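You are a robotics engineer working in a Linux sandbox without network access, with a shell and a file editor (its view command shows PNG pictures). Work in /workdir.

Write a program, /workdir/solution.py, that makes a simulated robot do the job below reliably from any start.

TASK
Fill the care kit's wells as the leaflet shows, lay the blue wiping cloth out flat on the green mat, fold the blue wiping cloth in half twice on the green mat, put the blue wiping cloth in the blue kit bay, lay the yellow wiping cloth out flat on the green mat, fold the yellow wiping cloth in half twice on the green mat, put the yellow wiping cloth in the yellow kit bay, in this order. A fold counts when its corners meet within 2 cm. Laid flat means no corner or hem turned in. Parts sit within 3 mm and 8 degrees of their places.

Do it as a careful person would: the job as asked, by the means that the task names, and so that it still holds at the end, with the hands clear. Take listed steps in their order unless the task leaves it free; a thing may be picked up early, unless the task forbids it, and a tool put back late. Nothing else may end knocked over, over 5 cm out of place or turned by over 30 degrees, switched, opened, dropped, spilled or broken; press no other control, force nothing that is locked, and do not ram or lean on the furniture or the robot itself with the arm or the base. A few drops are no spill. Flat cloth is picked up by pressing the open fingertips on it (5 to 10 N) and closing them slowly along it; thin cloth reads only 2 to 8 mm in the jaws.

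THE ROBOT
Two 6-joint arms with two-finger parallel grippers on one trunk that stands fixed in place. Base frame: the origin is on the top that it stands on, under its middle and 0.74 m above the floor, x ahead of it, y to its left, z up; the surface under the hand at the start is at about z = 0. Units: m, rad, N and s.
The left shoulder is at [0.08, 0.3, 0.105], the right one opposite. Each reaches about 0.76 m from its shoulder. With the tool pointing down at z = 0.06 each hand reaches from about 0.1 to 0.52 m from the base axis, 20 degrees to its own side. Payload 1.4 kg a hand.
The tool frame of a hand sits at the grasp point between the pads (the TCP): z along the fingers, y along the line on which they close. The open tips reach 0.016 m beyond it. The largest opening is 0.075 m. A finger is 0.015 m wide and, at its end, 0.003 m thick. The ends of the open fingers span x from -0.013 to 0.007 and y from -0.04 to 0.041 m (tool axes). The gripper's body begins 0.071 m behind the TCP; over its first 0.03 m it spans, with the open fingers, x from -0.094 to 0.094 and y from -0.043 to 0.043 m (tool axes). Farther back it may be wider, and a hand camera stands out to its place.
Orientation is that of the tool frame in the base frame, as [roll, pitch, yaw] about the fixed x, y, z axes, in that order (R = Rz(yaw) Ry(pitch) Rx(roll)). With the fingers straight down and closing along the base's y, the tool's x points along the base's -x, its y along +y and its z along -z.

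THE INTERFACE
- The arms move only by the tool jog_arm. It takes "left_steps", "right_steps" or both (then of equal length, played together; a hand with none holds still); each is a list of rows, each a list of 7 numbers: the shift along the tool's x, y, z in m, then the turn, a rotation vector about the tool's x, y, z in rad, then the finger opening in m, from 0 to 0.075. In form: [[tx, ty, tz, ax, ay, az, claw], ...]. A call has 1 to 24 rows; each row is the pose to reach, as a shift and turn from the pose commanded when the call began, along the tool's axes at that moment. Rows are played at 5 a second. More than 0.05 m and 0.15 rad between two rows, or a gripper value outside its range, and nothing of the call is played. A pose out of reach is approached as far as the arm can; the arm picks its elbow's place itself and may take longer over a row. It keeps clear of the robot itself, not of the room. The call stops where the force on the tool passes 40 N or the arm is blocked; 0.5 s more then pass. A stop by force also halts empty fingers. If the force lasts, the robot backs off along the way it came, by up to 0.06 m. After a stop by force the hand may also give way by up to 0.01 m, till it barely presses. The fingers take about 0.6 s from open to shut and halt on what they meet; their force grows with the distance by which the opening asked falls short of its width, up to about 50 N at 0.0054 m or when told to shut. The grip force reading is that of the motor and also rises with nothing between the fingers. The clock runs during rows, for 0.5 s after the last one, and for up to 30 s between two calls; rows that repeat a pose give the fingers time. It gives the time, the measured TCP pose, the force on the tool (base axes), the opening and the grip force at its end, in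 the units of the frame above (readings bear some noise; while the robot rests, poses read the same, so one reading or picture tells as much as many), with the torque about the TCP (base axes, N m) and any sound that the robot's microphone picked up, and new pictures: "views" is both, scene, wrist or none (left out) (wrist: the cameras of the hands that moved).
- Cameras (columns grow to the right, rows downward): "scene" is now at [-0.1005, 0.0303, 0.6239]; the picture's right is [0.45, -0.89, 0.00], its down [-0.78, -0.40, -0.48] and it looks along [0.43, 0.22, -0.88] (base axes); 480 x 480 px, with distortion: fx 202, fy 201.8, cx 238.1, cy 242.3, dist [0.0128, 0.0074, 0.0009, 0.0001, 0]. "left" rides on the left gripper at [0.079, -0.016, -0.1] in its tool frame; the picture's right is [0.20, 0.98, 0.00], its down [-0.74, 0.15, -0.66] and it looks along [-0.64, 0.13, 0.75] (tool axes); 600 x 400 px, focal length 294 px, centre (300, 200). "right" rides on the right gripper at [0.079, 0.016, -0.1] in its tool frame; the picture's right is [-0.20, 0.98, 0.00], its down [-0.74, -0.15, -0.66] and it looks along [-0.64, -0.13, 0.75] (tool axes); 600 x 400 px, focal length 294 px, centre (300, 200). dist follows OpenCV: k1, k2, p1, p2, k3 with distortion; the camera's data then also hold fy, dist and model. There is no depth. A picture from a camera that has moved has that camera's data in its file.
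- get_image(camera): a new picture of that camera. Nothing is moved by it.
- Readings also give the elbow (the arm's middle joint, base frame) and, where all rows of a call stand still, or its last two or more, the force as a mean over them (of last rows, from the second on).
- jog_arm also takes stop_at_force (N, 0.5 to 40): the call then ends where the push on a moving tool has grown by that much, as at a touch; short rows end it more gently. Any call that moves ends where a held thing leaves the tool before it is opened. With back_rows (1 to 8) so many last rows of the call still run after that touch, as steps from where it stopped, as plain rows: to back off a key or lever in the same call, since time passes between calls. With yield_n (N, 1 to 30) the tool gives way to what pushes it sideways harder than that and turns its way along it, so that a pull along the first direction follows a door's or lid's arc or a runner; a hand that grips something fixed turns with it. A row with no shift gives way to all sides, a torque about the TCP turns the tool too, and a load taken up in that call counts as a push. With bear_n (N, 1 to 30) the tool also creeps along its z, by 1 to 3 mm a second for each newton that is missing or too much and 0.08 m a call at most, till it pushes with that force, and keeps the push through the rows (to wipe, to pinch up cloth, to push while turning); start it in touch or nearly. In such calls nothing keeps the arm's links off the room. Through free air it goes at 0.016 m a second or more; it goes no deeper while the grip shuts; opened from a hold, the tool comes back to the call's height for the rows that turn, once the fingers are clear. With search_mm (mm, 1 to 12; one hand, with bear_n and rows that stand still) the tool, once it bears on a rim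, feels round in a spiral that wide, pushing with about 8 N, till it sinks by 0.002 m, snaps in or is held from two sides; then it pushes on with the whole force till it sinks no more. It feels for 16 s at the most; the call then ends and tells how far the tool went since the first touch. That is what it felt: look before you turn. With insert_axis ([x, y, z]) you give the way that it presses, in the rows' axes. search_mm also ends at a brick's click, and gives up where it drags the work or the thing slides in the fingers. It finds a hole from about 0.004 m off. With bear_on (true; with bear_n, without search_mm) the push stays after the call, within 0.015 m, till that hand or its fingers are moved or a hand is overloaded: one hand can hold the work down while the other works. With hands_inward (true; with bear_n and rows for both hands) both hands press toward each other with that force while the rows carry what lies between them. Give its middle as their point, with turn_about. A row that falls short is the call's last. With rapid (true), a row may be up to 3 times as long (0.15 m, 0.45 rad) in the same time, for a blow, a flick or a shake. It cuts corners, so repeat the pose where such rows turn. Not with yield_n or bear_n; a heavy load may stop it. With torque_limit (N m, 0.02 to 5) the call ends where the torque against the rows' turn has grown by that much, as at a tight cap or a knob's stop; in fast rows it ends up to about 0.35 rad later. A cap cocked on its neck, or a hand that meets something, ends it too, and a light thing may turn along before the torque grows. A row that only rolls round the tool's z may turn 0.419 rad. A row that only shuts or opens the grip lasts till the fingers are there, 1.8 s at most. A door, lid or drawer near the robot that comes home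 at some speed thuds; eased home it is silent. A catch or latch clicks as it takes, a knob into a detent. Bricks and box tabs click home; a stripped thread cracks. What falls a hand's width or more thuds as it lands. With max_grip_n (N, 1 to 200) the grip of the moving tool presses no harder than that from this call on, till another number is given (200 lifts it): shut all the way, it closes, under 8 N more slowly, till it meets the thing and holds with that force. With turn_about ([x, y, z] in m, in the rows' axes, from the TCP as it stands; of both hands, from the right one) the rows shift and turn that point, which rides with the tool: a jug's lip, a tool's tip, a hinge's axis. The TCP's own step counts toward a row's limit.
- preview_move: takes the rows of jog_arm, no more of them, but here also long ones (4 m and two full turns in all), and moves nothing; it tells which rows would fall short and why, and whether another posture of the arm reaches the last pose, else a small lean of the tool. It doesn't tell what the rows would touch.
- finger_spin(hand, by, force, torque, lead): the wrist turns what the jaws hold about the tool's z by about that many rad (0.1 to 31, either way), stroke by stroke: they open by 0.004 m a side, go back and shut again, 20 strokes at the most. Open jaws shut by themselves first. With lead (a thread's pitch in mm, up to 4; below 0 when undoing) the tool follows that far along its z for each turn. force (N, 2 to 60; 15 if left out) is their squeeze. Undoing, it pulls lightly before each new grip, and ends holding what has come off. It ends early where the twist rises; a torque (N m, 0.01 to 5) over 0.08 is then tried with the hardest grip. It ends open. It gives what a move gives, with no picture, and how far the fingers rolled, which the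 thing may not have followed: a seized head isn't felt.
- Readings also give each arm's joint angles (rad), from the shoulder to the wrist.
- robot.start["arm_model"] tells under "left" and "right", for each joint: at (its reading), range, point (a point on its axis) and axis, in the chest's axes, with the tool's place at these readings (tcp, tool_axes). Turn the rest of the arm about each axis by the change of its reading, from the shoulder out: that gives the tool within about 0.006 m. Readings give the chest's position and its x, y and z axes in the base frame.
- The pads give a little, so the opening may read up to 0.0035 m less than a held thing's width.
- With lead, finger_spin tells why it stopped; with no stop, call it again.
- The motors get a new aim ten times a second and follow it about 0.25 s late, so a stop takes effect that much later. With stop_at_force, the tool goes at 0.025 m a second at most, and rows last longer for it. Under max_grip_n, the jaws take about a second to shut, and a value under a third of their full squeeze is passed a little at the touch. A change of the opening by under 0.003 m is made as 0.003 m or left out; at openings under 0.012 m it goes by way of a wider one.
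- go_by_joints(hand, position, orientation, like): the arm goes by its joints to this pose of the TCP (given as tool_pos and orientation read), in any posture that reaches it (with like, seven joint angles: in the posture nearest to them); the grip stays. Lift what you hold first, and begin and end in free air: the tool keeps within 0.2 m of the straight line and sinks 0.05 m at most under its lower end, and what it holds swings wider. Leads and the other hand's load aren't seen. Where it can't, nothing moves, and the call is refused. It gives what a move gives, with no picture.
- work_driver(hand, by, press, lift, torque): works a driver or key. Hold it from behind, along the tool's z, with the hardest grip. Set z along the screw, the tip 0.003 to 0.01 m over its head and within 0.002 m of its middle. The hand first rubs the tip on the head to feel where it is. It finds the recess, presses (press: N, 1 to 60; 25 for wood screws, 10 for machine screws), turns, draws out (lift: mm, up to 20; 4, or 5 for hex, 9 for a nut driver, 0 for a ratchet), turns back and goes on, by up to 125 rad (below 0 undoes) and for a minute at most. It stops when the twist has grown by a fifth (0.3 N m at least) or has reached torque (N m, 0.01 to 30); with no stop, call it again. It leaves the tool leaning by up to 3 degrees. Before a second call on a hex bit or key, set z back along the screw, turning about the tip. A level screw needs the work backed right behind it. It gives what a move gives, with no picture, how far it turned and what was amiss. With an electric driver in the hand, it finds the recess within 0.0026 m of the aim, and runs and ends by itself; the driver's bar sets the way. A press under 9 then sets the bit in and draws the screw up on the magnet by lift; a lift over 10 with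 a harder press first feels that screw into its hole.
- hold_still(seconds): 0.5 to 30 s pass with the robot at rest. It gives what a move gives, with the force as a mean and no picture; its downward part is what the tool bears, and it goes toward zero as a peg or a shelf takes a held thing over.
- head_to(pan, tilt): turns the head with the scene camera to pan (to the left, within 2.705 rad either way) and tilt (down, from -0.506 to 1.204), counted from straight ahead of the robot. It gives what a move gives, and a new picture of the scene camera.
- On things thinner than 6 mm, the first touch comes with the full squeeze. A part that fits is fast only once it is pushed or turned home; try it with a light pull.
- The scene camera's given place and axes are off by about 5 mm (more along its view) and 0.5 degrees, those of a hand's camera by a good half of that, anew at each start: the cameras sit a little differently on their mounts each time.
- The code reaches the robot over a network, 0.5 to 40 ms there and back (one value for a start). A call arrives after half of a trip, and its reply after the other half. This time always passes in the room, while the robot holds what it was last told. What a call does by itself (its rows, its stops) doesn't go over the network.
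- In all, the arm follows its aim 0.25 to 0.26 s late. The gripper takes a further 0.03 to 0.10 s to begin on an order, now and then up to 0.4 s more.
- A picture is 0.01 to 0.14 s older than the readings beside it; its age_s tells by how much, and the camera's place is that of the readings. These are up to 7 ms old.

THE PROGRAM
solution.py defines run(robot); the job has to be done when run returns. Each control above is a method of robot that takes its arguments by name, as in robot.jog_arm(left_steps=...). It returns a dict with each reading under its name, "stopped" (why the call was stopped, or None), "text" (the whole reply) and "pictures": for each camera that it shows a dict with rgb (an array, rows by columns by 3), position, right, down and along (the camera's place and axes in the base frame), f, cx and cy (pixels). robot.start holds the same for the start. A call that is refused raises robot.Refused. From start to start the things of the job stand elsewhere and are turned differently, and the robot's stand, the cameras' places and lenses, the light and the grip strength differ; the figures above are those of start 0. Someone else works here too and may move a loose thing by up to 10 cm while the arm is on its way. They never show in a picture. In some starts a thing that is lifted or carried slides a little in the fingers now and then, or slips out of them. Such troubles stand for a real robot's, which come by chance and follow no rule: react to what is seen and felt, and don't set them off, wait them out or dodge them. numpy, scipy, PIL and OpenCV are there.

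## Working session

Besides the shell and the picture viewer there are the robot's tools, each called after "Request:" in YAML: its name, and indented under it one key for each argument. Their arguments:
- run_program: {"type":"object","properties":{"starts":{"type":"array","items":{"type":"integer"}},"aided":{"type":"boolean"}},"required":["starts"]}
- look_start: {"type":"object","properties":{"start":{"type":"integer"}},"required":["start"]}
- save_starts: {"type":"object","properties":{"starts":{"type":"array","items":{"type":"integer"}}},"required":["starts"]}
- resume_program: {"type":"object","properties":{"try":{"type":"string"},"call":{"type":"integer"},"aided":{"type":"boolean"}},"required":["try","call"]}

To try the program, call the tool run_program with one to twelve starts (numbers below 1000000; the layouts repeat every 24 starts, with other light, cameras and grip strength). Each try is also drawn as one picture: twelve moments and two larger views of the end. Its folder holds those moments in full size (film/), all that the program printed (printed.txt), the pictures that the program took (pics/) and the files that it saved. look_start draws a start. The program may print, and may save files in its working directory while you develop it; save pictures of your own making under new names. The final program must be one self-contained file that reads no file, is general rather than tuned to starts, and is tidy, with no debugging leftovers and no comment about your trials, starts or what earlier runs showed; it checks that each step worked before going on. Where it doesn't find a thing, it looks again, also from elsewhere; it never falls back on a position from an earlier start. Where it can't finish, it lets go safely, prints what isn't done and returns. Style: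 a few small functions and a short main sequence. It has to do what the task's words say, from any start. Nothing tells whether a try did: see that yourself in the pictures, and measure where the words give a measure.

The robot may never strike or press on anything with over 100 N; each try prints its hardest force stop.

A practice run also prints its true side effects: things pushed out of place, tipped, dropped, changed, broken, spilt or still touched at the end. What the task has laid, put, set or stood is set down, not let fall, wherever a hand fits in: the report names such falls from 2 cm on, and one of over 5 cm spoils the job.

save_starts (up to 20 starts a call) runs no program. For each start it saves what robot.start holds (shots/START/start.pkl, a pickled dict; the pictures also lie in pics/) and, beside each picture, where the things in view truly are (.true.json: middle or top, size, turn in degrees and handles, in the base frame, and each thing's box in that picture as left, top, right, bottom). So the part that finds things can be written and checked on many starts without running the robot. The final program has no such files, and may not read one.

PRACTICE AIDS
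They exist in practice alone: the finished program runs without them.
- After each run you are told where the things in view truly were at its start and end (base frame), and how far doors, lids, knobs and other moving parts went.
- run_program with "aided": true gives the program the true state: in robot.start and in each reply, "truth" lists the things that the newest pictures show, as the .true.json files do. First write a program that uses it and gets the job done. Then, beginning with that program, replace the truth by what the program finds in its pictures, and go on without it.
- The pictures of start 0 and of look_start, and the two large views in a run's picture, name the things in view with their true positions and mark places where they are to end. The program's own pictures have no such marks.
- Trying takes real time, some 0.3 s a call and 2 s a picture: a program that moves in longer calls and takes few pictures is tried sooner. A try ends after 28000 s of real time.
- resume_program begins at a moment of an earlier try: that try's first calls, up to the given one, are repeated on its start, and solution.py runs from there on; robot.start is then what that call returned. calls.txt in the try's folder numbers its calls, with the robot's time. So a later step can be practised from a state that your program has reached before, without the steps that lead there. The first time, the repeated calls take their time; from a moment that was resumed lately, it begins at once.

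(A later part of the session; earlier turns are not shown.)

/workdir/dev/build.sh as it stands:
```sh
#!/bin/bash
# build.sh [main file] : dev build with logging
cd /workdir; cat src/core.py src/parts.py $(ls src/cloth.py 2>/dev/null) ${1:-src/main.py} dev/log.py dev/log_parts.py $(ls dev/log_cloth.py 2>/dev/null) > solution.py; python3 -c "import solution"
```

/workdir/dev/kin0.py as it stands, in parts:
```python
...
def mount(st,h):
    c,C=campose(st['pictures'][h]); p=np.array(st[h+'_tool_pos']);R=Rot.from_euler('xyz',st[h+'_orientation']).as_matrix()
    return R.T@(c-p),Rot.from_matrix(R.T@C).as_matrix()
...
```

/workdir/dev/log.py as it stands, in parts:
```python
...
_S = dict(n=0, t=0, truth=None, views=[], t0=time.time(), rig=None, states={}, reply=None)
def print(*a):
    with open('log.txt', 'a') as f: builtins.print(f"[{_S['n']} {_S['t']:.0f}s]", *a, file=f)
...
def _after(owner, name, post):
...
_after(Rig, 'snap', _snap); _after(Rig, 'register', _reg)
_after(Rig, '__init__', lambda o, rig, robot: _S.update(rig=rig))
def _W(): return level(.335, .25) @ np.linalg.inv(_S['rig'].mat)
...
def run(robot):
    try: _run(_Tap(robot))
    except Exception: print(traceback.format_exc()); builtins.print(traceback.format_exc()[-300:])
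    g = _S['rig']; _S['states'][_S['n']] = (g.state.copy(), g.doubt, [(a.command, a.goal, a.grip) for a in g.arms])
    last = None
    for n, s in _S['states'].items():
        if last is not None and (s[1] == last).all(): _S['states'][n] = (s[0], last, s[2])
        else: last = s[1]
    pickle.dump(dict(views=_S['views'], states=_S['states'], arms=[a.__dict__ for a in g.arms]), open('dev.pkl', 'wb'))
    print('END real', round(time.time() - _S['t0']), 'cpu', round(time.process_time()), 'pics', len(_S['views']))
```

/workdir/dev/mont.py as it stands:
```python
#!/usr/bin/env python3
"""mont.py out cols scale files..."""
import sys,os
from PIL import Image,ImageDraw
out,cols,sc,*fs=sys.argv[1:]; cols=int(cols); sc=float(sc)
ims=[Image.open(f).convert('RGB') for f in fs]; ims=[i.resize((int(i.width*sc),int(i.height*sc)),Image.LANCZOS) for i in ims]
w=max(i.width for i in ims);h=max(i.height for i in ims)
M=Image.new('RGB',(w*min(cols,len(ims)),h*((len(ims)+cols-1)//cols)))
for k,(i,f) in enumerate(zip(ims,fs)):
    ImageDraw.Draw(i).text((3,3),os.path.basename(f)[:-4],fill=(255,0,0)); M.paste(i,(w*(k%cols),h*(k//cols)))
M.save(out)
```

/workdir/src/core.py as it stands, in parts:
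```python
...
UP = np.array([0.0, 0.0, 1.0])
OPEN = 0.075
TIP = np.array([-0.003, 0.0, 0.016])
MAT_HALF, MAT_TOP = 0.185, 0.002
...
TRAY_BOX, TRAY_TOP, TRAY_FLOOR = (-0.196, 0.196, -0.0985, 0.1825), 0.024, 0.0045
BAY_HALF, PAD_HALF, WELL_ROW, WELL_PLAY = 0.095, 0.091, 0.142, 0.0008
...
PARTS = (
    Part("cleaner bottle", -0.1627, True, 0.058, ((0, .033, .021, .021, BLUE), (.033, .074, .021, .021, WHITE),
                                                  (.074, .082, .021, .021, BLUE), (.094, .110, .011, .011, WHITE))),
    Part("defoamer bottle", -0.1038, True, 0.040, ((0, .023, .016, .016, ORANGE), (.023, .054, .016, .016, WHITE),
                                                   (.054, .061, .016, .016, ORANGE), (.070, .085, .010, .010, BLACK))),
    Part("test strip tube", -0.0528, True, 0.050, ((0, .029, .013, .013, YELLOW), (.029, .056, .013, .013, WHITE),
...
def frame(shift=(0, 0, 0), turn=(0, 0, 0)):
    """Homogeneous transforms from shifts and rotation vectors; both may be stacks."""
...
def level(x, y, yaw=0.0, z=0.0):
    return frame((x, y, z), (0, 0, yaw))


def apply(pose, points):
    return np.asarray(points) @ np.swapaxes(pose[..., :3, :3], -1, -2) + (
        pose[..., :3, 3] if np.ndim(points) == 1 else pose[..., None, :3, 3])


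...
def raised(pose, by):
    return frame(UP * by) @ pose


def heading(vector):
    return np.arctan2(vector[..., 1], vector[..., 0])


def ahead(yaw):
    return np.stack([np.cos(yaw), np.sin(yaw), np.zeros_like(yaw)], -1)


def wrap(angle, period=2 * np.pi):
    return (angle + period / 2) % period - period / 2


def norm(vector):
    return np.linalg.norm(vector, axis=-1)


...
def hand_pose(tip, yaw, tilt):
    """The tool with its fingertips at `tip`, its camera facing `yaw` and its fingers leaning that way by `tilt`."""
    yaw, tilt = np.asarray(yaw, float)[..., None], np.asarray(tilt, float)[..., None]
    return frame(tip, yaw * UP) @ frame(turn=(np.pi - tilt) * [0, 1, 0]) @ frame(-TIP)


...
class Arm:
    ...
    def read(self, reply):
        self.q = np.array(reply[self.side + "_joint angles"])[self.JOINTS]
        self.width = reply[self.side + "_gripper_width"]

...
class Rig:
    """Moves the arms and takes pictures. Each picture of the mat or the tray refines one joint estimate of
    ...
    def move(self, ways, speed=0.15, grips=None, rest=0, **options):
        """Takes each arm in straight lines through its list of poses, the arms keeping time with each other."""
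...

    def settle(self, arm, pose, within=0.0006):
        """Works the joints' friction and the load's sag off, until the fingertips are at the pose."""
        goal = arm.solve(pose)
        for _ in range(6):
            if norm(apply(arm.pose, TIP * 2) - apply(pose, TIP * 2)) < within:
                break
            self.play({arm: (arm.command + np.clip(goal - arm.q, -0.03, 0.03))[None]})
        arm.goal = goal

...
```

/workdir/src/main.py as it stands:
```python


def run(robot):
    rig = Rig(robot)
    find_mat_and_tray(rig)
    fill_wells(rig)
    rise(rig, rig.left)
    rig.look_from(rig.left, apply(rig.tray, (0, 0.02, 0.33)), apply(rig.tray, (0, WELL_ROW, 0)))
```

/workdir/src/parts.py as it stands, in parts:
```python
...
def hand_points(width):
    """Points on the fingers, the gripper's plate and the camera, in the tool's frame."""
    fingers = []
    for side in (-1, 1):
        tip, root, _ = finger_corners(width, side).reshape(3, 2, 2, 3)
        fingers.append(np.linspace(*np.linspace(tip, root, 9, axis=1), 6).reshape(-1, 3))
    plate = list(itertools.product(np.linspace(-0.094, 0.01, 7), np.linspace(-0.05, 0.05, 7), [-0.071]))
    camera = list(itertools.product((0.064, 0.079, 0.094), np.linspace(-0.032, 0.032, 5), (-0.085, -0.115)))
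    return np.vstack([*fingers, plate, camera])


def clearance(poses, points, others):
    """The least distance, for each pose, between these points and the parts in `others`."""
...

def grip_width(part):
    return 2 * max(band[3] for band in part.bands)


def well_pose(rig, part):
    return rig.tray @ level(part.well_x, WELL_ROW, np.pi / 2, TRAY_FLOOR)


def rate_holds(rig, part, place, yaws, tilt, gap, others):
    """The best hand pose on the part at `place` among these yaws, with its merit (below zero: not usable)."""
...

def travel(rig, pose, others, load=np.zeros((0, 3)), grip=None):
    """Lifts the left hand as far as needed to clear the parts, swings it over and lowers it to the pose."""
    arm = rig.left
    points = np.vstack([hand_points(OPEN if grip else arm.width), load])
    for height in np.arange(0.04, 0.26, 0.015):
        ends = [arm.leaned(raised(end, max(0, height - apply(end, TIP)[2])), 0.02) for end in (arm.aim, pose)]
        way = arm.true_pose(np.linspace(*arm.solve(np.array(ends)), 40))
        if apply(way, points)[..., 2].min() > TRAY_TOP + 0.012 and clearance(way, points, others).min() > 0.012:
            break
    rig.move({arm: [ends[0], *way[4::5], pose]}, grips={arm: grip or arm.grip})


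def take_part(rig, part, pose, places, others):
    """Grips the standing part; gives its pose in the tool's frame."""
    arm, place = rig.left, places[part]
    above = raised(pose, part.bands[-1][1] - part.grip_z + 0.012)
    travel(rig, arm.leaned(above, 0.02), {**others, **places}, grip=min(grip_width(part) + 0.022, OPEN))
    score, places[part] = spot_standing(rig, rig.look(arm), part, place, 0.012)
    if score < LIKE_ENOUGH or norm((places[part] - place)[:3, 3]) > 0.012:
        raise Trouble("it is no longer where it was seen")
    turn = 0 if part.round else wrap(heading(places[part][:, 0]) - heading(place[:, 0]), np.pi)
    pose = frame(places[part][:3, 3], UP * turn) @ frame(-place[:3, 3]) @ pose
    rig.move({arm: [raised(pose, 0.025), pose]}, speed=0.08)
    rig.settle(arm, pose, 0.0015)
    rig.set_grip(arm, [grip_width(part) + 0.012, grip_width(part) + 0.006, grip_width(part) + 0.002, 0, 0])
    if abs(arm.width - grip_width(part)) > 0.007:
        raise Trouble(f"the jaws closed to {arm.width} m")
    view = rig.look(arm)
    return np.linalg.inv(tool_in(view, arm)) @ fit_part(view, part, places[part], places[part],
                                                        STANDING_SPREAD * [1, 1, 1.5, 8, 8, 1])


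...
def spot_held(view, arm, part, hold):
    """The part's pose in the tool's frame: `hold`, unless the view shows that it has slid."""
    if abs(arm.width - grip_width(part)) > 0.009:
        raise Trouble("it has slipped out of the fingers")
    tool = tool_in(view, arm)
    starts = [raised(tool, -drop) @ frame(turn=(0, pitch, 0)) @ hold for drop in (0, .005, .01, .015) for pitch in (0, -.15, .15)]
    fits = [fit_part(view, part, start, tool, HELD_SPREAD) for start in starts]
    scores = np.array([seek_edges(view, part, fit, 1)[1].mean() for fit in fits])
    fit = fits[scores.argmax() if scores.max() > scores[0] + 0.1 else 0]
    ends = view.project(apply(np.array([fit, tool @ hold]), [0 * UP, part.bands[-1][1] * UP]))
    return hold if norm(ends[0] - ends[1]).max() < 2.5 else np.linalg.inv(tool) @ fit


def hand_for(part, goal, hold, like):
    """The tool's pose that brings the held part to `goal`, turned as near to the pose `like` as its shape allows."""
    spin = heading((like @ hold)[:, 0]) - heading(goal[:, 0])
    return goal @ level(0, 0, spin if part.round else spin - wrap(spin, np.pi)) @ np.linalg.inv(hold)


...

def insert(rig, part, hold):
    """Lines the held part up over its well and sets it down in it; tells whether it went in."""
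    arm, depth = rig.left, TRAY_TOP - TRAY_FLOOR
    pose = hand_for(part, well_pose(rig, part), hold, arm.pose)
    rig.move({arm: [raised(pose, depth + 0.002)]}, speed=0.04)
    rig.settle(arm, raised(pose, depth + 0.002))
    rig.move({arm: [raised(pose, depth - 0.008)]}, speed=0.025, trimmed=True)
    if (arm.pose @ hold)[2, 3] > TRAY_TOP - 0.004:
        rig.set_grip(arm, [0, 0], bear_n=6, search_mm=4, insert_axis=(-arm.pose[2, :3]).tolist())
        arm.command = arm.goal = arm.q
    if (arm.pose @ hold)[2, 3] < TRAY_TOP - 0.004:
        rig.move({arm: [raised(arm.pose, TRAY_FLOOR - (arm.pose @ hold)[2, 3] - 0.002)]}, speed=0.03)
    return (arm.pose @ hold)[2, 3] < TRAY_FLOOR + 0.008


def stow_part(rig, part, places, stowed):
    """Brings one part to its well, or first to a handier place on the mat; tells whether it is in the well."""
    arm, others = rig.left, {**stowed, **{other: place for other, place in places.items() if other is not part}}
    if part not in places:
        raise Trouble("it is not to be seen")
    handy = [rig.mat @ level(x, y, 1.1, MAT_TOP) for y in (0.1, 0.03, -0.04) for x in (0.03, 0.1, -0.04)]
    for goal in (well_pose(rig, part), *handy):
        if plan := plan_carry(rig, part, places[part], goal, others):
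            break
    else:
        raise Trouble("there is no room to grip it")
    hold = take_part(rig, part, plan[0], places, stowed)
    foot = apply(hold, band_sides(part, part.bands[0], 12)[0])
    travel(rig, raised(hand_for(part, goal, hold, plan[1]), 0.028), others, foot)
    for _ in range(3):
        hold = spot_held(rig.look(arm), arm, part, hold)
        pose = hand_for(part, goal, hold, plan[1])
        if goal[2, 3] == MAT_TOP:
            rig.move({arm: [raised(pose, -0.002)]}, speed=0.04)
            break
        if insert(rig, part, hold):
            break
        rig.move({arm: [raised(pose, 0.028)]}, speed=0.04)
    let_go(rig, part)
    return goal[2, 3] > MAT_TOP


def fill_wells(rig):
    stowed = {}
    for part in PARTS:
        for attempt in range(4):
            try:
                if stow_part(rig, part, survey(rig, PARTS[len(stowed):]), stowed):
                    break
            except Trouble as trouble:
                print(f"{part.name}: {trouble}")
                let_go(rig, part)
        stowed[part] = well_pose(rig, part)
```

```bash
cd /workdir && python3 - <<'E'
s=open('src/parts.py').read()
a=s.index('def grip_width'); b=s.index('def travel')
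s=s[:a]+'''def grip_width(part, hold):
    """The part's width between the jaws, given its pose in the tool's frame."""
    half = np.max(part.bands, 0)[2:4]
    return 2 * (half[0] if part.round else np.abs(hold[1, :2]) @ half)


def rate_holds(rig, part, place, yaws, tilt, gap, others):
    """The best hand pose on the part at `place` among these yaws, with its merit (below zero: not usable)."""
    arm, tip = rig.left, apply(place, UP * part.grip_z)
    poses = hand_pose(tip, yaws, tilt)
    hold = np.linalg.inv(poses[0]) @ place
    room = np.minimum(arm.room(poses), arm.room(raised(poses, 0.03)))
    free = clearance(poses, hand_points(min(grip_width(part, hold) + gap, OPEN)), others)
    sight = clearance(poses, np.linspace(arm.mount[:3, 3], hold[:3, 3]), others)
    off_base = norm((apply(poses, arm.mount[:3, 3]) - arm.base)[:, :2])
    twist = np.abs(wrap(yaws - heading(tip - arm.base)))
    merit = np.where((room > 0.03) & (free > 0.001) & (off_base > 0.085),
                     2 + 40 * free.clip(max=0.012) + 10 * sight.clip(max=0.02) + room.clip(max=0.3)
                     + 3 * off_base.clip(max=0.14) - 0.1 * twist, -9)
    return poses[merit.argmax()], merit.max()


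def plan_carry(rig, part, place, goal, others):
    """The hand's poses to take the part at `place` and to set it at `goal`, or None."""
    plans = []
    for tilt in np.radians(np.arange(0, 45, 2)):
        ends = [rate_holds(rig, part, end, np.radians(np.arange(-130, 140, 10)) if part.round
                           else heading(end[None, :, 0]) + across, tilt, gap, others)
                for across in ([0] if part.round else [0, -np.pi / 2, np.pi])
                for end, gap in ((place, 0.022), (goal, 0.006))]
        plans += [(take[1] + put[1] - 2 * tilt ** 2, take[0], put[0]) for take, put in zip(ends[::2], ends[1::2])]
    merit, take, put = max(plans, key=lambda plan: plan[0])
    return (take, put) if merit > 0 else None


'''+s[b:]
s=s.replace('''    arm, place = rig.left, places[part]
''','''    arm, place = rig.left, places[part]
    width = grip_width(part, np.linalg.inv(pose) @ place)
''').replace("grip=min(grip_width(part) + 0.022, OPEN)","grip=min(width + 0.022, OPEN)")
s=s.replace("[grip_width(part) + 0.012, grip_width(part) + 0.006, grip_width(part) + 0.002, 0, 0]","[width + 0.012, width + 0.006, width + 0.002, 0, 0]")
s=s.replace("abs(arm.width - grip_width(part)) > 0.007","abs(arm.width - width) > 0.007").replace("grip_width(part)) > 0.009","grip_width(part, hold)) > 0.009")
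a=s.index('def insert'); b=s.index('def stow_part')
s=s[:a]+'''def insert(rig, part, hold):
    """Lines the held part up over its well, feels round for the opening and sets it down; tells whether it is in."""
    arm, depth = rig.left, TRAY_TOP - TRAY_FLOOR
    pose = hand_for(part, well_pose(rig, part), hold, arm.pose)
    rig.move({arm: [raised(pose, depth + 0.003)]}, speed=0.04)
    rig.settle(arm, raised(pose, depth + 0.003))
    for step in range(14):
        aside = 0.0014 * np.sqrt(step) * ahead(2.4 * step)
        rig.move({arm: [frame(aside) @ raised(pose, depth - 0.011)]}, speed=0.03, trimmed=True)
        if (arm.pose @ hold)[2, 3] < TRAY_TOP - 0.005:
            rig.move({arm: [raised(arm.pose, TRAY_FLOOR - (arm.pose @ hold)[2, 3] - 0.003)]}, speed=0.03)
            break
    return (arm.pose @ hold)[2, 3] < TRAY_FLOOR + 0.009


'''+s[b:]
s=s.replace('''    for goal in (well_pose(rig, part), *handy):''','''    well = well_pose(rig, part)
    for goal in (well, *handy):''').replace("if goal[2, 3] == MAT_TOP:","if goal is not well:").replace("return goal[2, 3] > MAT_TOP","return goal is well")
s=s.replace("rig.settle(arm, pose, 0.0015)","rig.settle(arm, pose)")
s=s.replace("< 2.5 else","< 4 else")
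open('src/parts.py','w').write(s)
s=open('src/core.py').read()
s=s.replace("def settle(self, arm, pose, within=0.0006):","def settle(self, arm, pose):").replace("for _ in range(6):\n            if norm(apply(arm.pose, TIP * 2) - apply(pose, TIP * 2)) < within:","for _ in range(4):\n            if norm(apply(arm.pose, TIP) - apply(pose, TIP)) < 0.0012:")
s=s.replace("np.clip(goal - arm.q, -0.03, 0.03)","0.7 * np.clip(goal - arm.q, -0.03, 0.03)")
open('src/core.py','w').write(s)
s=open('dev/log.py').read()
s=s.replace("_after(Rig, '__init__'","_S['plays'] = []\n_after(Rig, 'play', lambda o, rig, *a, **k: _S['plays'].append((_S['n'], [(a.command, a.q, _S['reply'][a.side + '_ft_force'], _S['reply'][a.side + '_ft_torque'], a.width) for a in rig.arms])))\n_after(Rig, '__init__'")
s=s.replace("pickle.dump(dict(views","pickle.dump(dict(plays=_S['plays'], views")
open('dev/log.py','w').write(s)
E
cat > /tmp/t5.py <<'E'
import sys,time,pickle,json
exec(open('src/core.py').read()+open('src/parts.py').read())
class R: start=pickle.load(open('shots/2/start.pkl','rb'))
rig=Rig(R); d=pickle.load(open('runs/008_start2/dev.pkl','rb')); rig.state[:]=d['states'][74][0]
f=lambda o:'NONE' if not o else '%d/%d/t%d'%(*[np.degrees(heading(-q[:,0])) for q in o],np.degrees(np.arccos(-o[0][2,2]))+.5)
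for i in range(0,24,3):
    T={o['name']:o for c in('scene','left') for o in json.load(open(f'shots/{i}/pics/000_{c}.true.json'))['things']}
    pl={p:level(*T[p.name]['centre'][:2],np.radians(T[p.name]['yaw']),.002) for p in PARTS if p.name in T}; out=[]
    for p in list(pl):
        t=time.time();me=pl.pop(p); o=plan_carry(rig,p,me,well_pose(rig,p),pl); pl[p]=well_pose(rig,p)
        out.append(f(o))
    print(i,*out,time.time()-t)
for k in (5,6):
  p=PARTS[k]
  print([f(plan_carry(rig,p,rig.mat @ level(x, y, 1.1, MAT_TOP),well_pose(rig,p),{q:well_pose(rig,q) for q in PARTS[:k]})) for y in (0.1, 0.03, -0.04) for x in (0.03, 0.1, -0.04)])
E
python3 /tmp/t5.py
```

```text
Traceback (most recent call last):
  File "/tmp/t5.py", line 10, in <module>
    t=time.time();me=pl.pop(p); o=plan_carry(rig,p,me,well_pose(rig,p),pl); pl[p]=well_pose(rig,p)
                                                      ^^^^^^^^^
NameError: name 'well_pose' is not defined
```

```bash
cd /workdir && python3 - <<'E'
s=open('src/parts.py').read()
s=s.replace('def rate_holds','''def well_pose(rig, part):
    return rig.tray @ level(part.well_x, WELL_ROW, np.pi / 2, TRAY_FLOOR)


def rate_holds''')
open('src/parts.py','w').write(s)
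E
python3 /tmp/t5.py; dev/mont.py tmp/a.png 3 1 $(ls runs/003_start0/pics/*right.png | sed -n '2,7p')
```

```text
0 0/70/t10 29/29/t12 9/29/t14 -19/29/t18 56/89/t30 22/0/t38 0.3963179588317871
3 10/70/t10 0/29/t12 9/29/t14 -9/29/t18 -2/0/t30 31/0/t38 0.4026658535003662
6 70/80/t12 0/29/t4 29/29/t10 20/29/t14 0/29/t18 89/89/t30 -34/0/t38 0.39303064346313477
9 -29/80/t10 9/29/t4 0/29/t12 9/29/t14 -9/29/t18 95/89/t30 0/0/t38 0.393312931060791
12 50/80/t10 -20/29/t4 10/29/t12 9/29/t14 -19/29/t18 65/89/t30 -11/0/t38 0.3986093997955322
15 59/80/t12 0/29/t4 10/29/t12 20/29/t14 59/29/t18 87/89/t30 -18/0/t38 0.3890666961669922
18 50/80/t10 -50/29/t4 0/29/t12 9/29/t14 -9/29/t18 23/0/t30 -3/0/t38 0.40082335472106934
21 10/70/t10 29/29/t10 20/29/t14 -9/29/t18 57/89/t30 -11/0/t38 0.38951897621154785
['62/89/t30', '62/89/t30', '62/89/t30', '62/89/t30', '62/89/t30', '62/89/t30', '62/89/t30', '62/89/t30', '62/89/t30']
['62/89/t40', '62/89/t40', '62/89/t40', '62/89/t40', '62/89/t40', '62/89/t40', '62/89/t40', '62/89/t40', '62/89/t40']
```

View /workdir/tmp/a.png

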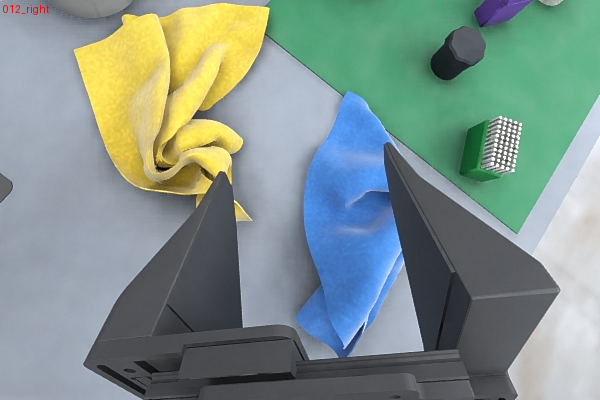

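```bash
cd /workdir && python3 - <<'E'
s=open('src/parts.py').read()
s=s.replace("itertools.product((0.064, 0.079, 0.094), np.linspace(-0.032, 0.032, 5), (-0.085, -0.115))","itertools.product((0.06, 0.08, 0.1), np.linspace(-0.036, 0.036, 5), (-0.08, -0.1, -0.12))")
s=s.replace("TRAY_TOP + 0.012 and","TRAY_TOP + 0.008 and")
s=s.replace("for attempt in range(4):","for attempt in range(3):")
open('src/parts.py','w').write(s)
E
python3 /tmp/t5.py | cut -c1-100; dev/build.sh
```

```text
0 0/70/t10 29/29/t12 10/29/t12 -19/29/t18 56/89/t30 22/0/t38 0.40720057487487793
3 10/70/t10 0/29/t12 10/29/t12 -9/29/t18 -2/0/t30 31/0/t38 0.41051554679870605
6 70/80/t12 0/29/t4 29/29/t10 19/29/t12 0/29/t18 89/89/t30 -34/0/t38 0.4446401596069336
9 -29/80/t10 9/29/t4 0/29/t12 10/29/t12 -9/29/t18 95/89/t30 0/0/t38 0.4040350914001465
12 50/80/t10 -20/29/t4 10/29/t12 10/29/t12 -19/29/t18 65/89/t30 -11/0/t38 0.41063952445983887
15 59/80/t12 0/29/t4 10/29/t12 19/29/t12 59/29/t18 87/89/t30 -18/0/t38 0.4016592502593994
18 50/80/t10 -50/29/t4 0/29/t12 10/29/t12 -9/29/t18 23/0/t30 -3/0/t38 0.4073173999786377
21 10/70/t10 29/29/t10 19/29/t12 -9/29/t18 57/89/t30 -11/0/t38 0.38784003257751465
['62/89/t30', '62/89/t30', '62/89/t30', '62/89/t30', '62/89/t30', '62/89/t30', '62/89/t30', '62/89/t
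['62/89/t40', '62/89/t40', '62/89/t40', '62/89/t40', '62/89/t40', '62/89/t40', '62/89/t40', '62/89/t
```

Request:
run_program:
  starts: [0,1,3,4,6,7]
  aided: true

```text
start 0: the program ran to its end; ended at 321 s after 247 calls; force stops 0; side effects: none; picture: runs/010_start0/film.png
truly, at the start (base frame, m): defoamer bottle middle [0.209, 0.186, 0.045], turned 72.0 degrees; test strip tube middle [0.269, 0.308, 0.039], turned 76.0 degrees; grease pot middle [0.392, 0.348, 0.024], turned 108.0 degrees; drain stopper middle [0.344, 0.171, 0.022], turned 88.0 degrees; fuse case middle [0.355, 0.264, 0.025], turned 56.0 degrees; hand brush middle [0.43, 0.107, 0.024], turned 112.0 degrees; wiping cloth middle [0.378, -0.049, 0.019], its own corners [[0.423, -0.158, 0.024], [0.366, -0.081, 0.001], [0.276, 0.072, 0.003], [0.41, -0.138, 0.039]], 25% lying open; green mat top [0.335, 0.25, 0.002], turned 90.0 degrees; blue kit bay top [0.412, 0.555, 0.004], turned 90.0 degrees; wiping cloth middle [0.166, -0.065, 0.016], its own corners [[0.281, -0.098, 0.003], [0.185, -0.076, 0.001], [0.16, 0.085, 0.011], [0.046, -0.073, 0.003]], 30% lying open; yellow kit bay top [0.218, 0.555, 0.004], turned 90.0 degrees; care kit tray middle [0.315, 0.597, 0.012], turned 90.0 degrees
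truly, at the end (base frame, m): cleaner bottle middle [0.152, 0.696, 0.059], turned 98.0 degrees; defoamer bottle middle [0.211, 0.696, 0.047], turned 102.0 degrees; test strip tube middle [0.262, 0.696, 0.041], turned 77.0 degrees; grease pot middle [0.321, 0.696, 0.026], turned 128.0 degrees; drain stopper middle [0.386, 0.696, 0.024], turned 148.0 degrees; fuse case middle [0.439, 0.701, 0.034], turned 90.0 degrees; hand brush middle [0.487, 0.697, 0.026], turned 90.0 degrees; wiping cloth middle [0.378, -0.049, 0.019], its own corners [[0.423, -0.158, 0.024], [0.366, -0.081, 0.001], [0.276, 0.072, 0.003], [0.41, -0.138, 0.039]], 25% lying open; green mat top [0.335, 0.25, 0.002], turned 90.0 degrees; blue kit bay top [0.412, 0.555, 0.004], turned 90.0 degrees; wiping cloth middle [0.166, -0.065, 0.016], its own corners [[0.281, -0.098, 0.003], [0.185, -0.076, 0.001], [0.16, 0.085, 0.011], [0.046, -0.073, 0.003]], 30% lying open; yellow kit bay top [0.218, 0.555, 0.004], turned 90.0 degrees; care kit tray middle [0.315, 0.597, 0.012], turned 90.0 degrees; leaflet middle [-0.051, 0.657, 0.133], turned 79.0 degrees

start 1: the program ran to its end; ended at 234 s after 163 calls; force stops 0; side effects: none; picture: runs/010_start1/film.png
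truly, at the start (base frame, m): cleaner bottle middle [0.227, 0.339, 0.057], turned 70.0 degrees; defoamer bottle middle [0.196, 0.184, 0.045], turned 86.0 degrees; test strip tube middle [0.369, 0.28, 0.039], turned 98.0 degrees; grease pot middle [0.315, 0.38, 0.024], turned 90.0 degrees; drain stopper middle [0.379, 0.145, 0.022], turned 88.0 degrees; fuse case middle [0.228, 0.254, 0.025], turned 106.0 degrees; hand brush middle [0.302, 0.147, 0.024], turned 74.0 degrees; wiping cloth middle [0.378, -0.049, 0.019], its own corners [[0.423, -0.158, 0.024], [0.366, -0.081, 0.001], [0.276, 0.072, 0.003], [0.41, -0.138, 0.039]], 25% lying open; green mat top [0.335, 0.25, 0.002], turned 90.0 degrees; blue kit bay top [0.412, 0.555, 0.004], turned 90.0 degrees; wiping cloth middle [0.166, -0.065, 0.016], its own corners [[0.281, -0.098, 0.003], [0.185, -0.076, 0.001], [0.16, 0.085, 0.011], [0.046, -0.073, 0.003]], 30% lying open; yellow kit bay top [0.218, 0.555, 0.004], turned 90.0 degrees; care kit tray middle [0.315, 0.597, 0.012], turned 90.0 degrees
truly, at the end (base frame, m): cleaner bottle middle [0.153, 0.696, 0.059], turned 90.0 degrees; defoamer bottle middle [0.211, 0.697, 0.047], turned 116.0 degrees; test strip tube middle [0.261, 0.697, 0.041], turned 128.0 degrees; grease pot middle [0.32, 0.697, 0.026], turned 100.0 degrees; drain stopper middle [0.385, 0.697, 0.024], turned -172.0 degrees; fuse case middle [0.438, 0.697, 0.027], turned 90.0 degrees; hand brush middle [0.487, 0.697, 0.026], turned 90.0 degrees; wiping cloth middle [0.378, -0.049, 0.019], its own corners [[0.423, -0.158, 0.024], [0.366, -0.081, 0.001], [0.276, 0.072, 0.003], [0.41, -0.138, 0.039]], 25% lying open; green mat top [0.335, 0.25, 0.002], turned 90.0 degrees; blue kit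 bay top [0.412, 0.555, 0.004], turned 90.0 degrees; wiping cloth middle [0.166, -0.065, 0.016], its own corners [[0.281, -0.098, 0.003], [0.185, -0.076, 0.001], [0.16, 0.085, 0.011], [0.046, -0.073, 0.003]], 30% lying open; yellow kit bay top [0.218, 0.555, 0.004], turned 90.0 degrees; care kit tray middle [0.315, 0.597, 0.012], turned 90.0 degrees; leaflet middle [-0.033, 0.708, 0.133], turned 91.0 degrees

start 3: the program ran to its end; ended at 229 s after 162 calls; force stops 0; side effects: none; picture: runs/010_start3/film.png
truly, at the start (base frame, m): defoamer bottle middle [0.235, 0.215, 0.045], turned 76.0 degrees; test strip tube middle [0.305, 0.309, 0.039], turned 116.0 degrees; grease pot middle [0.389, 0.377, 0.024], turned 68.0 degrees; drain stopper middle [0.389, 0.28, 0.022], turned 94.0 degrees; fuse case middle [0.299, 0.235, 0.025], turned 88.0 degrees; hand brush middle [0.358, 0.11, 0.024], turned 121.0 degrees; wiping cloth middle [0.378, -0.049, 0.019], its own corners [[0.423, -0.158, 0.024], [0.366, -0.081, 0.001], [0.276, 0.072, 0.003], [0.41, -0.138, 0.039]], 25% lying open; blue kit bay top [0.412, 0.555, 0.004], turned 90.0 degrees; wiping cloth middle [0.166, -0.065, 0.016], its own corners [[0.281, -0.098, 0.003], [0.185, -0.076, 0.001], [0.16, 0.085, 0.011], [0.046, -0.073, 0.003]], 30% lying open; yellow kit bay top [0.218, 0.555, 0.004], turned 90.0 degrees; care kit tray middle [0.315, 0.597, 0.012], turned 90.0 degrees
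truly, at the end (base frame, m): cleaner bottle middle [0.152, 0.696, 0.059], turned 73.0 degrees; defoamer bottle middle [0.211, 0.696, 0.047], turned 96.0 degrees; test strip tube middle [0.262, 0.697, 0.041], turned 148.0 degrees; grease pot middle [0.321, 0.696, 0.026], turned 88.0 degrees; drain stopper middle [0.386, 0.696, 0.024], turned 142.0 degrees; fuse case middle [0.439, 0.697, 0.027], turned 89.0 degrees; hand brush middle [0.487, 0.697, 0.026], turned 90.0 degrees; wiping cloth middle [0.378, -0.049, 0.019], its own corners [[0.423, -0.158, 0.024], [0.366, -0.081, 0.001], [0.276, 0.072, 0.003], [0.41, -0.138, 0.039]], 25% lying open; green mat top [0.335, 0.25, 0.002], turned 90.0 degrees; blue kit bay top [0.412, 0.555, 0.004], turned 90.0 degrees; wiping cloth middle [0.166, -0.065, 0.016], its own corners [[0.281, -0.098, 0.003], [0.185, -0.076, 0.001], [0.16, 0.085, 0.011], [0.046, -0.073, 0.003]], 30% lying open; yellow kit bay top [0.218, 0.555, 0.004], turned 90.0 degrees; care kit tray middle [0.315, 0.597, 0.012], turned 90.0 degrees; leaflet middle [-0.009, 0.682, 0.133], turned 90.0 degrees

start 4: the program ran to its end; ended at 14 s after 9 calls; force stops 0; side effects: none; picture: runs/010_start4/film.png
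truly, at the start (base frame, m): cleaner bottle middle [0.238, 0.37, 0.057], turned 83.0 degrees; defoamer bottle middle [0.231, 0.2, 0.045], turned 110.0 degrees; test strip tube middle [0.35, 0.269, 0.039], turned 76.0 degrees; grease pot middle [0.343, 0.39, 0.024], turned 75.0 degrees; drain stopper middle [0.314, 0.177, 0.022], turned 109.0 degrees; fuse case middle [0.286, 0.247, 0.025], turned 95.0 degrees; hand brush middle [0.186, 0.109, 0.024], turned 96.0 degrees; wiping cloth middle [0.378, -0.049, 0.019], its own corners [[0.423, -0.158, 0.024], [0.366, -0.081, 0.001], [0.276, 0.072, 0.003], [0.41, -0.138, 0.039]], 25% lying open; green mat top [0.335, 0.25, 0.002], turned 90.0 degrees; blue kit bay top [0.412, 0.555, 0.004], turned 90.0 degrees; wiping cloth middle [0.166, -0.065, 0.016], its own corners [[0.281, -0.098, 0.003], [0.185, -0.076, 0.001], [0.16, 0.085, 0.011], [0.046, -0.073, 0.003]], 30% lying open; yellow kit bay top [0.218, 0.555, 0.004], turned 90.0 degrees; care kit tray middle [0.315, 0.597, 0.012], turned 90.0 degrees
truly, at the end (base frame, m): cleaner bottle middle [0.238, 0.37, 0.057], turned 83.0 degrees; defoamer bottle middle [0.231, 0.2, 0.045], turned 110.0 degrees; test strip tube middle [0.35, 0.269, 0.039], turned 76.0 degrees; grease pot middle [0.343, 0.39, 0.024], turned 75.0 degrees; drain stopper middle [0.314, 0.177, 0.022], turned 109.0 degrees; fuse case middle [0.286, 0.247, 0.025], turned 95.0 degrees; hand brush middle [0.186, 0.109, 0.024], turned 96.0 degrees; wiping cloth middle [0.378, -0.049, 0.019], its own corners [[0.423, -0.158, 0.024], [0.366, -0.081, 0.001], [0.276, 0.072, 0.003], [0.41, -0.138, 0.039]], 25% lying open; green mat top [0.335, 0.25, 0.002], turned 90.0 degrees; wiping cloth middle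 [0.166, -0.065, 0.016], its own corners [[0.281, -0.098, 0.003], [0.185, -0.076, 0.001], [0.16, 0.085, 0.011], [0.046, -0.073, 0.003]], 30% lying open; care kit tray middle [0.315, 0.597, 0.012], turned 90.0 degrees; leaflet middle [-0.025, 0.617, 0.133], turned 94.0 degrees
*args, **kwds)
    result = getattr(arr, method)(*args, **kwds)
numpy.exceptions.AxisError: axis2: axis 1 is out of bounds for array of dimension 1

start 6: the program ran to its end; ended at 222 s after 160 calls; force stops 0; side effects: none; picture: runs/010_start6/film.png
truly, at the start (base frame, m): cleaner bottle middle [0.202, 0.371, 0.057], turned 92.0 degrees; defoamer bottle middle [0.228, 0.193, 0.045], turned 60.0 degrees; test strip tube middle [0.27, 0.399, 0.039], turned 93.0 degrees; grease pot middle [0.363, 0.4, 0.024], turned 74.0 degrees; drain stopper middle [0.39, 0.274, 0.022], turned 85.0 degrees; fuse case middle [0.257, 0.273, 0.025], turned 90.0 degrees; hand brush middle [0.381, 0.109, 0.024], turned 56.0 degrees; wiping cloth middle [0.378, -0.049, 0.019], its own corners [[0.423, -0.158, 0.024], [0.366, -0.081, 0.001], [0.276, 0.072, 0.003], [0.41, -0.138, 0.039]], 25% lying open; green mat top [0.335, 0.25, 0.002], turned 90.0 degrees; blue kit bay top [0.412, 0.555, 0.004], turned 90.0 degrees; wiping cloth middle [0.166, -0.065, 0.016], its own corners [[0.281, -0.098, 0.003], [0.185, -0.076, 0.001], [0.16, 0.085, 0.011], [0.046, -0.073, 0.003]], 30% lying open; yellow kit bay top [0.218, 0.555, 0.004], turned 90.0 degrees; care kit tray middle [0.315, 0.597, 0.012], turned 90.0 degrees; leaflet middle [-0.051, 0.698, 0.133], turned 81.0 degrees
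truly, at the end (base frame, m): cleaner bottle middle [0.152, 0.696, 0.059], turned 92.0 degrees; defoamer bottle middle [0.212, 0.698, 0.047], turned 90.0 degrees; test strip tube middle [0.263, 0.697, 0.041], turned 83.0 degrees; grease pot middle [0.321, 0.696, 0.026], turned 94.0 degrees; drain stopper middle [0.385, 0.697, 0.024], turned 125.0 degrees; fuse case middle [0.439, 0.696, 0.027], turned 89.0 degrees; hand brush middle [0.487, 0.697, 0.026], turned 90.0 degrees; wiping cloth middle [0.378, -0.049, 0.019], its own corners [[0.423, -0.158, 0.024], [0.366, -0.081, 0.001], [0.276, 0.072, 0.003], [0.41, -0.138, 0.039]], 25% lying open; green mat top [0.335, 0.25, 0.002], turned 90.0 degrees; blue kit bay top [0.412, 0.555, 0.004], turned 90.0 degrees; wiping cloth middle [0.166, -0.065, 0.016], its own corners [[0.281, -0.098, 0.003], [0.185, -0.076, 0.001], [0.16, 0.085, 0.011], [0.046, -0.073, 0.003]], 30% lying open; yellow kit bay top [0.218, 0.555, 0.004], turned 90.0 degrees; care kit tray middle [0.315, 0.597, 0.012], turned 90.0 degrees; leaflet middle [-0.051, 0.698, 0.133], turned 81.0 degrees

start 7: the program ran to its end; ended at 239 s after 170 calls; force stops 0; side effects: none; picture: runs/010_start7/film.png
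truly, at the start (base frame, m): cleaner bottle middle [0.239, 0.341, 0.057], turned 65.0 degrees; defoamer bottle middle [0.237, 0.204, 0.045], turned 78.0 degrees; test strip tube middle [0.347, 0.379, 0.039], turned 79.0 degrees; grease pot middle [0.364, 0.294, 0.024], turned 70.0 degrees; drain stopper middle [0.373, 0.215, 0.022], turned 78.0 degrees; fuse case middle [0.293, 0.231, 0.025], turned 115.0 degrees; hand brush middle [0.208, 0.138, 0.024], turned 114.0 degrees; wiping cloth middle [0.378, -0.049, 0.019], its own corners [[0.423, -0.158, 0.024], [0.366, -0.081, 0.001], [0.276, 0.072, 0.003], [0.41, -0.138, 0.039]], 25% lying open; blue kit bay top [0.412, 0.555, 0.004], turned 90.0 degrees; wiping cloth middle [0.166, -0.065, 0.016], its own corners [[0.281, -0.098, 0.003], [0.185, -0.076, 0.001], [0.16, 0.085, 0.011], [0.046, -0.073, 0.003]], 30% lying open; yellow kit bay top [0.218, 0.555, 0.004], turned 90.0 degrees; care kit tray middle [0.315, 0.597, 0.012], turned 90.0 degrees
truly, at the end (base frame, m): cleaner bottle middle [0.152, 0.696, 0.059], turned 95.0 degrees; defoamer bottle middle [0.212, 0.697, 0.047], turned 107.0 degrees; test strip tube middle [0.262, 0.696, 0.041], turned 89.0 degrees; grease pot middle [0.321, 0.696, 0.026], turned 101.0 degrees; drain stopper middle [0.386, 0.696, 0.024], turned 98.0 degrees; fuse case middle [0.439, 0.697, 0.027], turned 91.0 degrees; hand brush middle [0.487, 0.697, 0.026], turned 89.0 degrees; wiping cloth middle [0.378, -0.049, 0.019], its own corners [[0.423, -0.158, 0.024], [0.366, -0.081, 0.001], [0.276, 0.072, 0.003], [0.41, -0.138, 0.039]], 25% lying open; green mat top [0.335, 0.25, 0.002], turned 90.0 degrees; blue kit bay top [0.412, 0.555, 0.004], turned 90.0 degrees; wiping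 cloth middle [0.166, -0.065, 0.016], its own corners [[0.281, -0.098, 0.003], [0.185, -0.076, 0.001], [0.16, 0.085, 0.011], [0.046, -0.073, 0.003]], 30% lying open; yellow kit bay top [0.218, 0.555, 0.004], turned 90.0 degrees; care kit tray middle [0.315, 0.597, 0.012], turned 90.0 degrees; leaflet middle [-0.032, 0.679, 0.133], turned 88.0 degrees
```

```bash
cd /workdir; for d in runs/010_*; do echo $d; grep -v "foot\|missing \[\]\|PLAN\|took\|slid \[ *-*0. *-*0. *-*0.\]" $d/log.txt | cut -c1-170 | head -20; done
```

```text
runs/010_start0
[208 262s] hand brush: a move leads out of reach
[217 279s] hand brush: it is no longer where it was seen
[247 321s] END real 545 cpu 8 pics 40
runs/010_start1
[163 234s] END real 379 cpu 7 pics 34
runs/010_start3
[128 184s]  held v 27 slid [ 2.6 -0.1  5.9] [ 0.   0.9 -0.1] 0.39 shot [ 0.1 -0.   0.1] [-0. -0.  0.] vs truth [ 2.3  0.4 -0.3] tilt 1.4/1 yaw 90/90.0
[162 229s] END real 352 cpu 7 pics 33
runs/010_start4
[9 14s] Traceback (most recent call last):
  File "solution.py", line 896, in run
    try: _run(_Tap(robot))
         ~~~~^^^^^^^^^^^^^
  File "solution.py", line 841, in run
    fill_wells(rig)
    ~~~~~~~~~~^^^^^
  File "solution.py", line 830, in fill_wells
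    if stow_part(rig, part, survey(rig, PARTS[len(stowed):]), stowed):
                            ~~~~~~^^^^^^^^^^^^^^^^^^^^^^^^^^
  File "solution.py", line 870, in g
    out = f(*a, **k)
  File "solution.py", line 646, in survey
    best[part] = max(best[part], spot_standing(rig, view, part, rig.mat, MAT_HALF + 0.09), key=lambda seen: seen[0])
                                 ~~~~~~~~~~~~~^^^^^^^^^^^^^^^^^^^^^^^^^^^^^^^^^^^^^^^^^^^
  File "solution.py", line 627, in spot_standing
    fit = fit_part(view, part, pose, pose, STANDING_SPREAD)
  File "solution.py", line 598, in fit_part
    points, found, pixels, normals = seek_edges(view, part, poses[0], reach)
                                     ~~~~~~~~~~^^^^^^^^^^^^^^^^^^^^^^^^^^^^^
runs/010_start6
[160 222s] END real 363 cpu 6 pics 33
runs/010_start7
[170 239s] END real 377 cpu 7 pics 38
```

```bash
cd /workdir && awk -F'[][ ]' '($2>=112 && $2<=210)' runs/010_start0/log.txt | cut -c1-160 | awk 'NR<28 || !/foot/ || NR%4==0'; for d in runs/010_*; do awk '/held v/{if(n)printf "%d ",n; n=0} /foot/{n++} END{print n}' $d/log.txt; done; ls runs/010_start0/pics/*left.png | tail -16 | xargs -n1 basename | tr '\n' ' '
```

```text
[112 160s]  held v 23 slid [-0.  0.  0.] [-0.  0.  0.] 0.01 shot [-0.5  0.1 -0.5] [ 0.1  0.1 -0. ] vs truth [1.2 1.3 0.3] tilt 0.5/1
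[113 161s]     foot [-1.8 -1.2 19.2] [0.6 0.4] [1.1, 1.5, 0.6] 0.0389
[114 162s]     foot [-0.7  0.1 21.1] [ 0.2 -0.1] [1.3, 2.3, 0.4] 0.0389
[115 162s]     foot [-0.9 -0.1 19.7] [0.3 0.1] [-1.3, -1.4, -0.1] 0.0389
[116 163s]     foot [ 0.  -0.7 20.9] [0.  0.2] [0.3, 0.6, -1.3] 0.0389
[117 164s]     foot [ 0.3  0.5 24.1] [-0.1 -0.1] [-3.3, -5.1, -3.2] 0.0389
[118 165s]     foot [ 1.2  0.6 10.5] [-0.2 -0. ] [3.4, 4.3, 0.8] 0.0389
[119 166s]     foot [1.  1.  2.3] [-0.3 -0.4] [3.5, 4.3, 3.7] 0.0389
[120 167s]     foot [0.4 1.1 2.1] [-0.3 -0.3] [1.2, 2.8, 0.9] 0.0389
[121 168s]     foot [0.8 1.6 2.5] [-0.4 -0.5] [1.1, 1.5, 1.1] 0.0468
[122 169s]     foot [ 0.5  0.8 39.2] [-0.5 -0.5] [-2.9, -3.2, -2.9] 0.0468
[125 174s] survey missing []
[125 174s] PLAN fuse case [0.35  0.266] [((63.0), (28.0)), ((91.0), (28.0))]
[132 185s]  took 0.023 vs truth [0.6 3.8 0.5] tilt 0.0/1 yaw 61/56.0
[134 190s]  held v 27 slid [-0. -0.  0.] [-0. -0. -0.] 0.26 shot [-0.2  0.2 -0.3] [-0.   0.   0.1] vs truth [-0.8  2.9  0.5] tilt 0.2/0 yaw 90/85.0
[135 191s]     foot [-2.1 -0.2 22.5] [0.3 0.1] [1.6, 0.3, 0.4] 0.023
[136 192s]     foot [ 0.1 -1.1 24. ] [ 0.1 -0.1] [1.0, 1.5, 0.7] 0.023
[137 193s]     foot [-1.6  0.4 23.9] [ 0.2 -0.1] [0.5, -0.6, -0.7] 0.023
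[138 194s]     foot [-0.1  0.2 20. ] [ 0.1 -0.1] [1.4, 1.9, 1.4] 0.023
[139 194s]     foot [ 0.6  1.  22.4] [-0.  -0.2] [-0.4, -1.2, -1.4] 0.023
[140 195s]     foot [ 4.   2.7 19.1] [-0.9 -1.1] [3.3, 2.0, 5.8] 0.023
[141 196s]     foot [ 2.3  5.  19.8] [-1.1 -1.1] [0.7, 0.1, 2.4] 0.023
[142 197s]     foot [ 4.1  2.6 19.3] [-1.2 -1.3] [5.1, 4.5, 5.2] 0.023
[143 198s]     foot [ 3.2  4.3 19.6] [-1. -1.] [-2.4, -2.6, 0.4] 0.023
[144 198s]     foot [ 2.4  5.  19.6] [-1.4 -1.4] [3.9, 2.1, 4.3] 0.023
[145 199s]     foot [ 4.4  2.8 19. ] [-1.1 -1.2] [-2.3, -1.5, 0.6] 0.023
[146 200s]     foot [ 2.5  5.4 19.4] [-1.1 -1. ] [-3.3, -4.9, 1.4] 0.023
[147 201s]     foot [ 4.6  3.6 20.2] [-1.7 -1.6] [2.2, 1.7, 3.2] 0.023
[151 205s]     foot [ 4.1  5.9 19.1] [-1.1 -0.7] [1.1, 0.9, 1.8] 0.023
[155 208s]  held v 28 slid [-0. -0.  0.] [-0. -0. -0.] 0.34 shot [-0.5 -0.5 -0.1] [-0.1  0.   0. ] vs truth [-1.5  2.5  0.2] tilt 0.2/0 yaw 90/86.0
[159 212s]     foot [ 0.1  0.9 23.2] [-0.1 -0.2] [0.9, 1.0, -0.3] 0.023
[163 215s]     foot [-1.5  3.6 16.2] [ 0.  -0.8] [-6.1, -3.3, -1.9] 0.023
[167 218s]     foot [ 0.1  2.6 17.5] [-0.8 -1.5] [2.7, 2.6, 2.9] 0.023
[171 222s]     foot [-2.   5.3 16. ] [ 0.2 -0.7] [-6.0, -6.2, -0.4] 0.023
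[175 225s]  held v 29 slid [-0. -0.  0.] [-0. -0. -0.] 0.28 shot [0.1 0.6 0. ] [ 0.  -0.   0.1] vs truth [-1.   2.3  0.5] tilt 0.6/0 yaw 90/86.0
[179 228s]     foot [-0.3 -0.2 19. ] [0.3 0. ] [0.5, 0.3, -0.5] 0.023
[183 232s]     foot [ 0.2  1.3 17.4] [-0.5 -0.9] [1.8, 2.4, 3.0] 0.023
[187 235s]     foot [-1.5  3.1 17.2] [-0.2 -0.7] [-0.3, -1.4, 1.0] 0.023
[191 239s]     foot [-0.2  1.5 17.1] [-0.4 -1. ] [-1.4, 0.8, 0.6] 0.023
[195 243s]     foot [-2.5  0.5 28.6] [ 0.3 -0.3] [3.1, 2.8, 1.7] 0.023
[201 251s] survey missing []
[201 251s] PLAN hand brush [0.4291 0.1091] [((23.0), (36.0)), ((1.0), (36.0))]
[208 262s]  took 0.0554 vs truth [2.3 1.  0.2] tilt 0.1/0 yaw 112/110.0
[208 262s] hand brush: a move leads out of reach
10 9 10 10 10 20 19 23 10
10 8 6 6 9 9 11
10 10 8 6 8 8 10

8 8 8 6 10 10 10
9 7 9 7 10 10 10
148_left.png 151_left.png 156_left.png 158_left.png 181_left.png 202_left.png 230_left.png 234_left.png 238_left.png 245_left.png 248_left.png 255_left.png 258_left.png 263_left.png 267_left.png 281_left.png 
```

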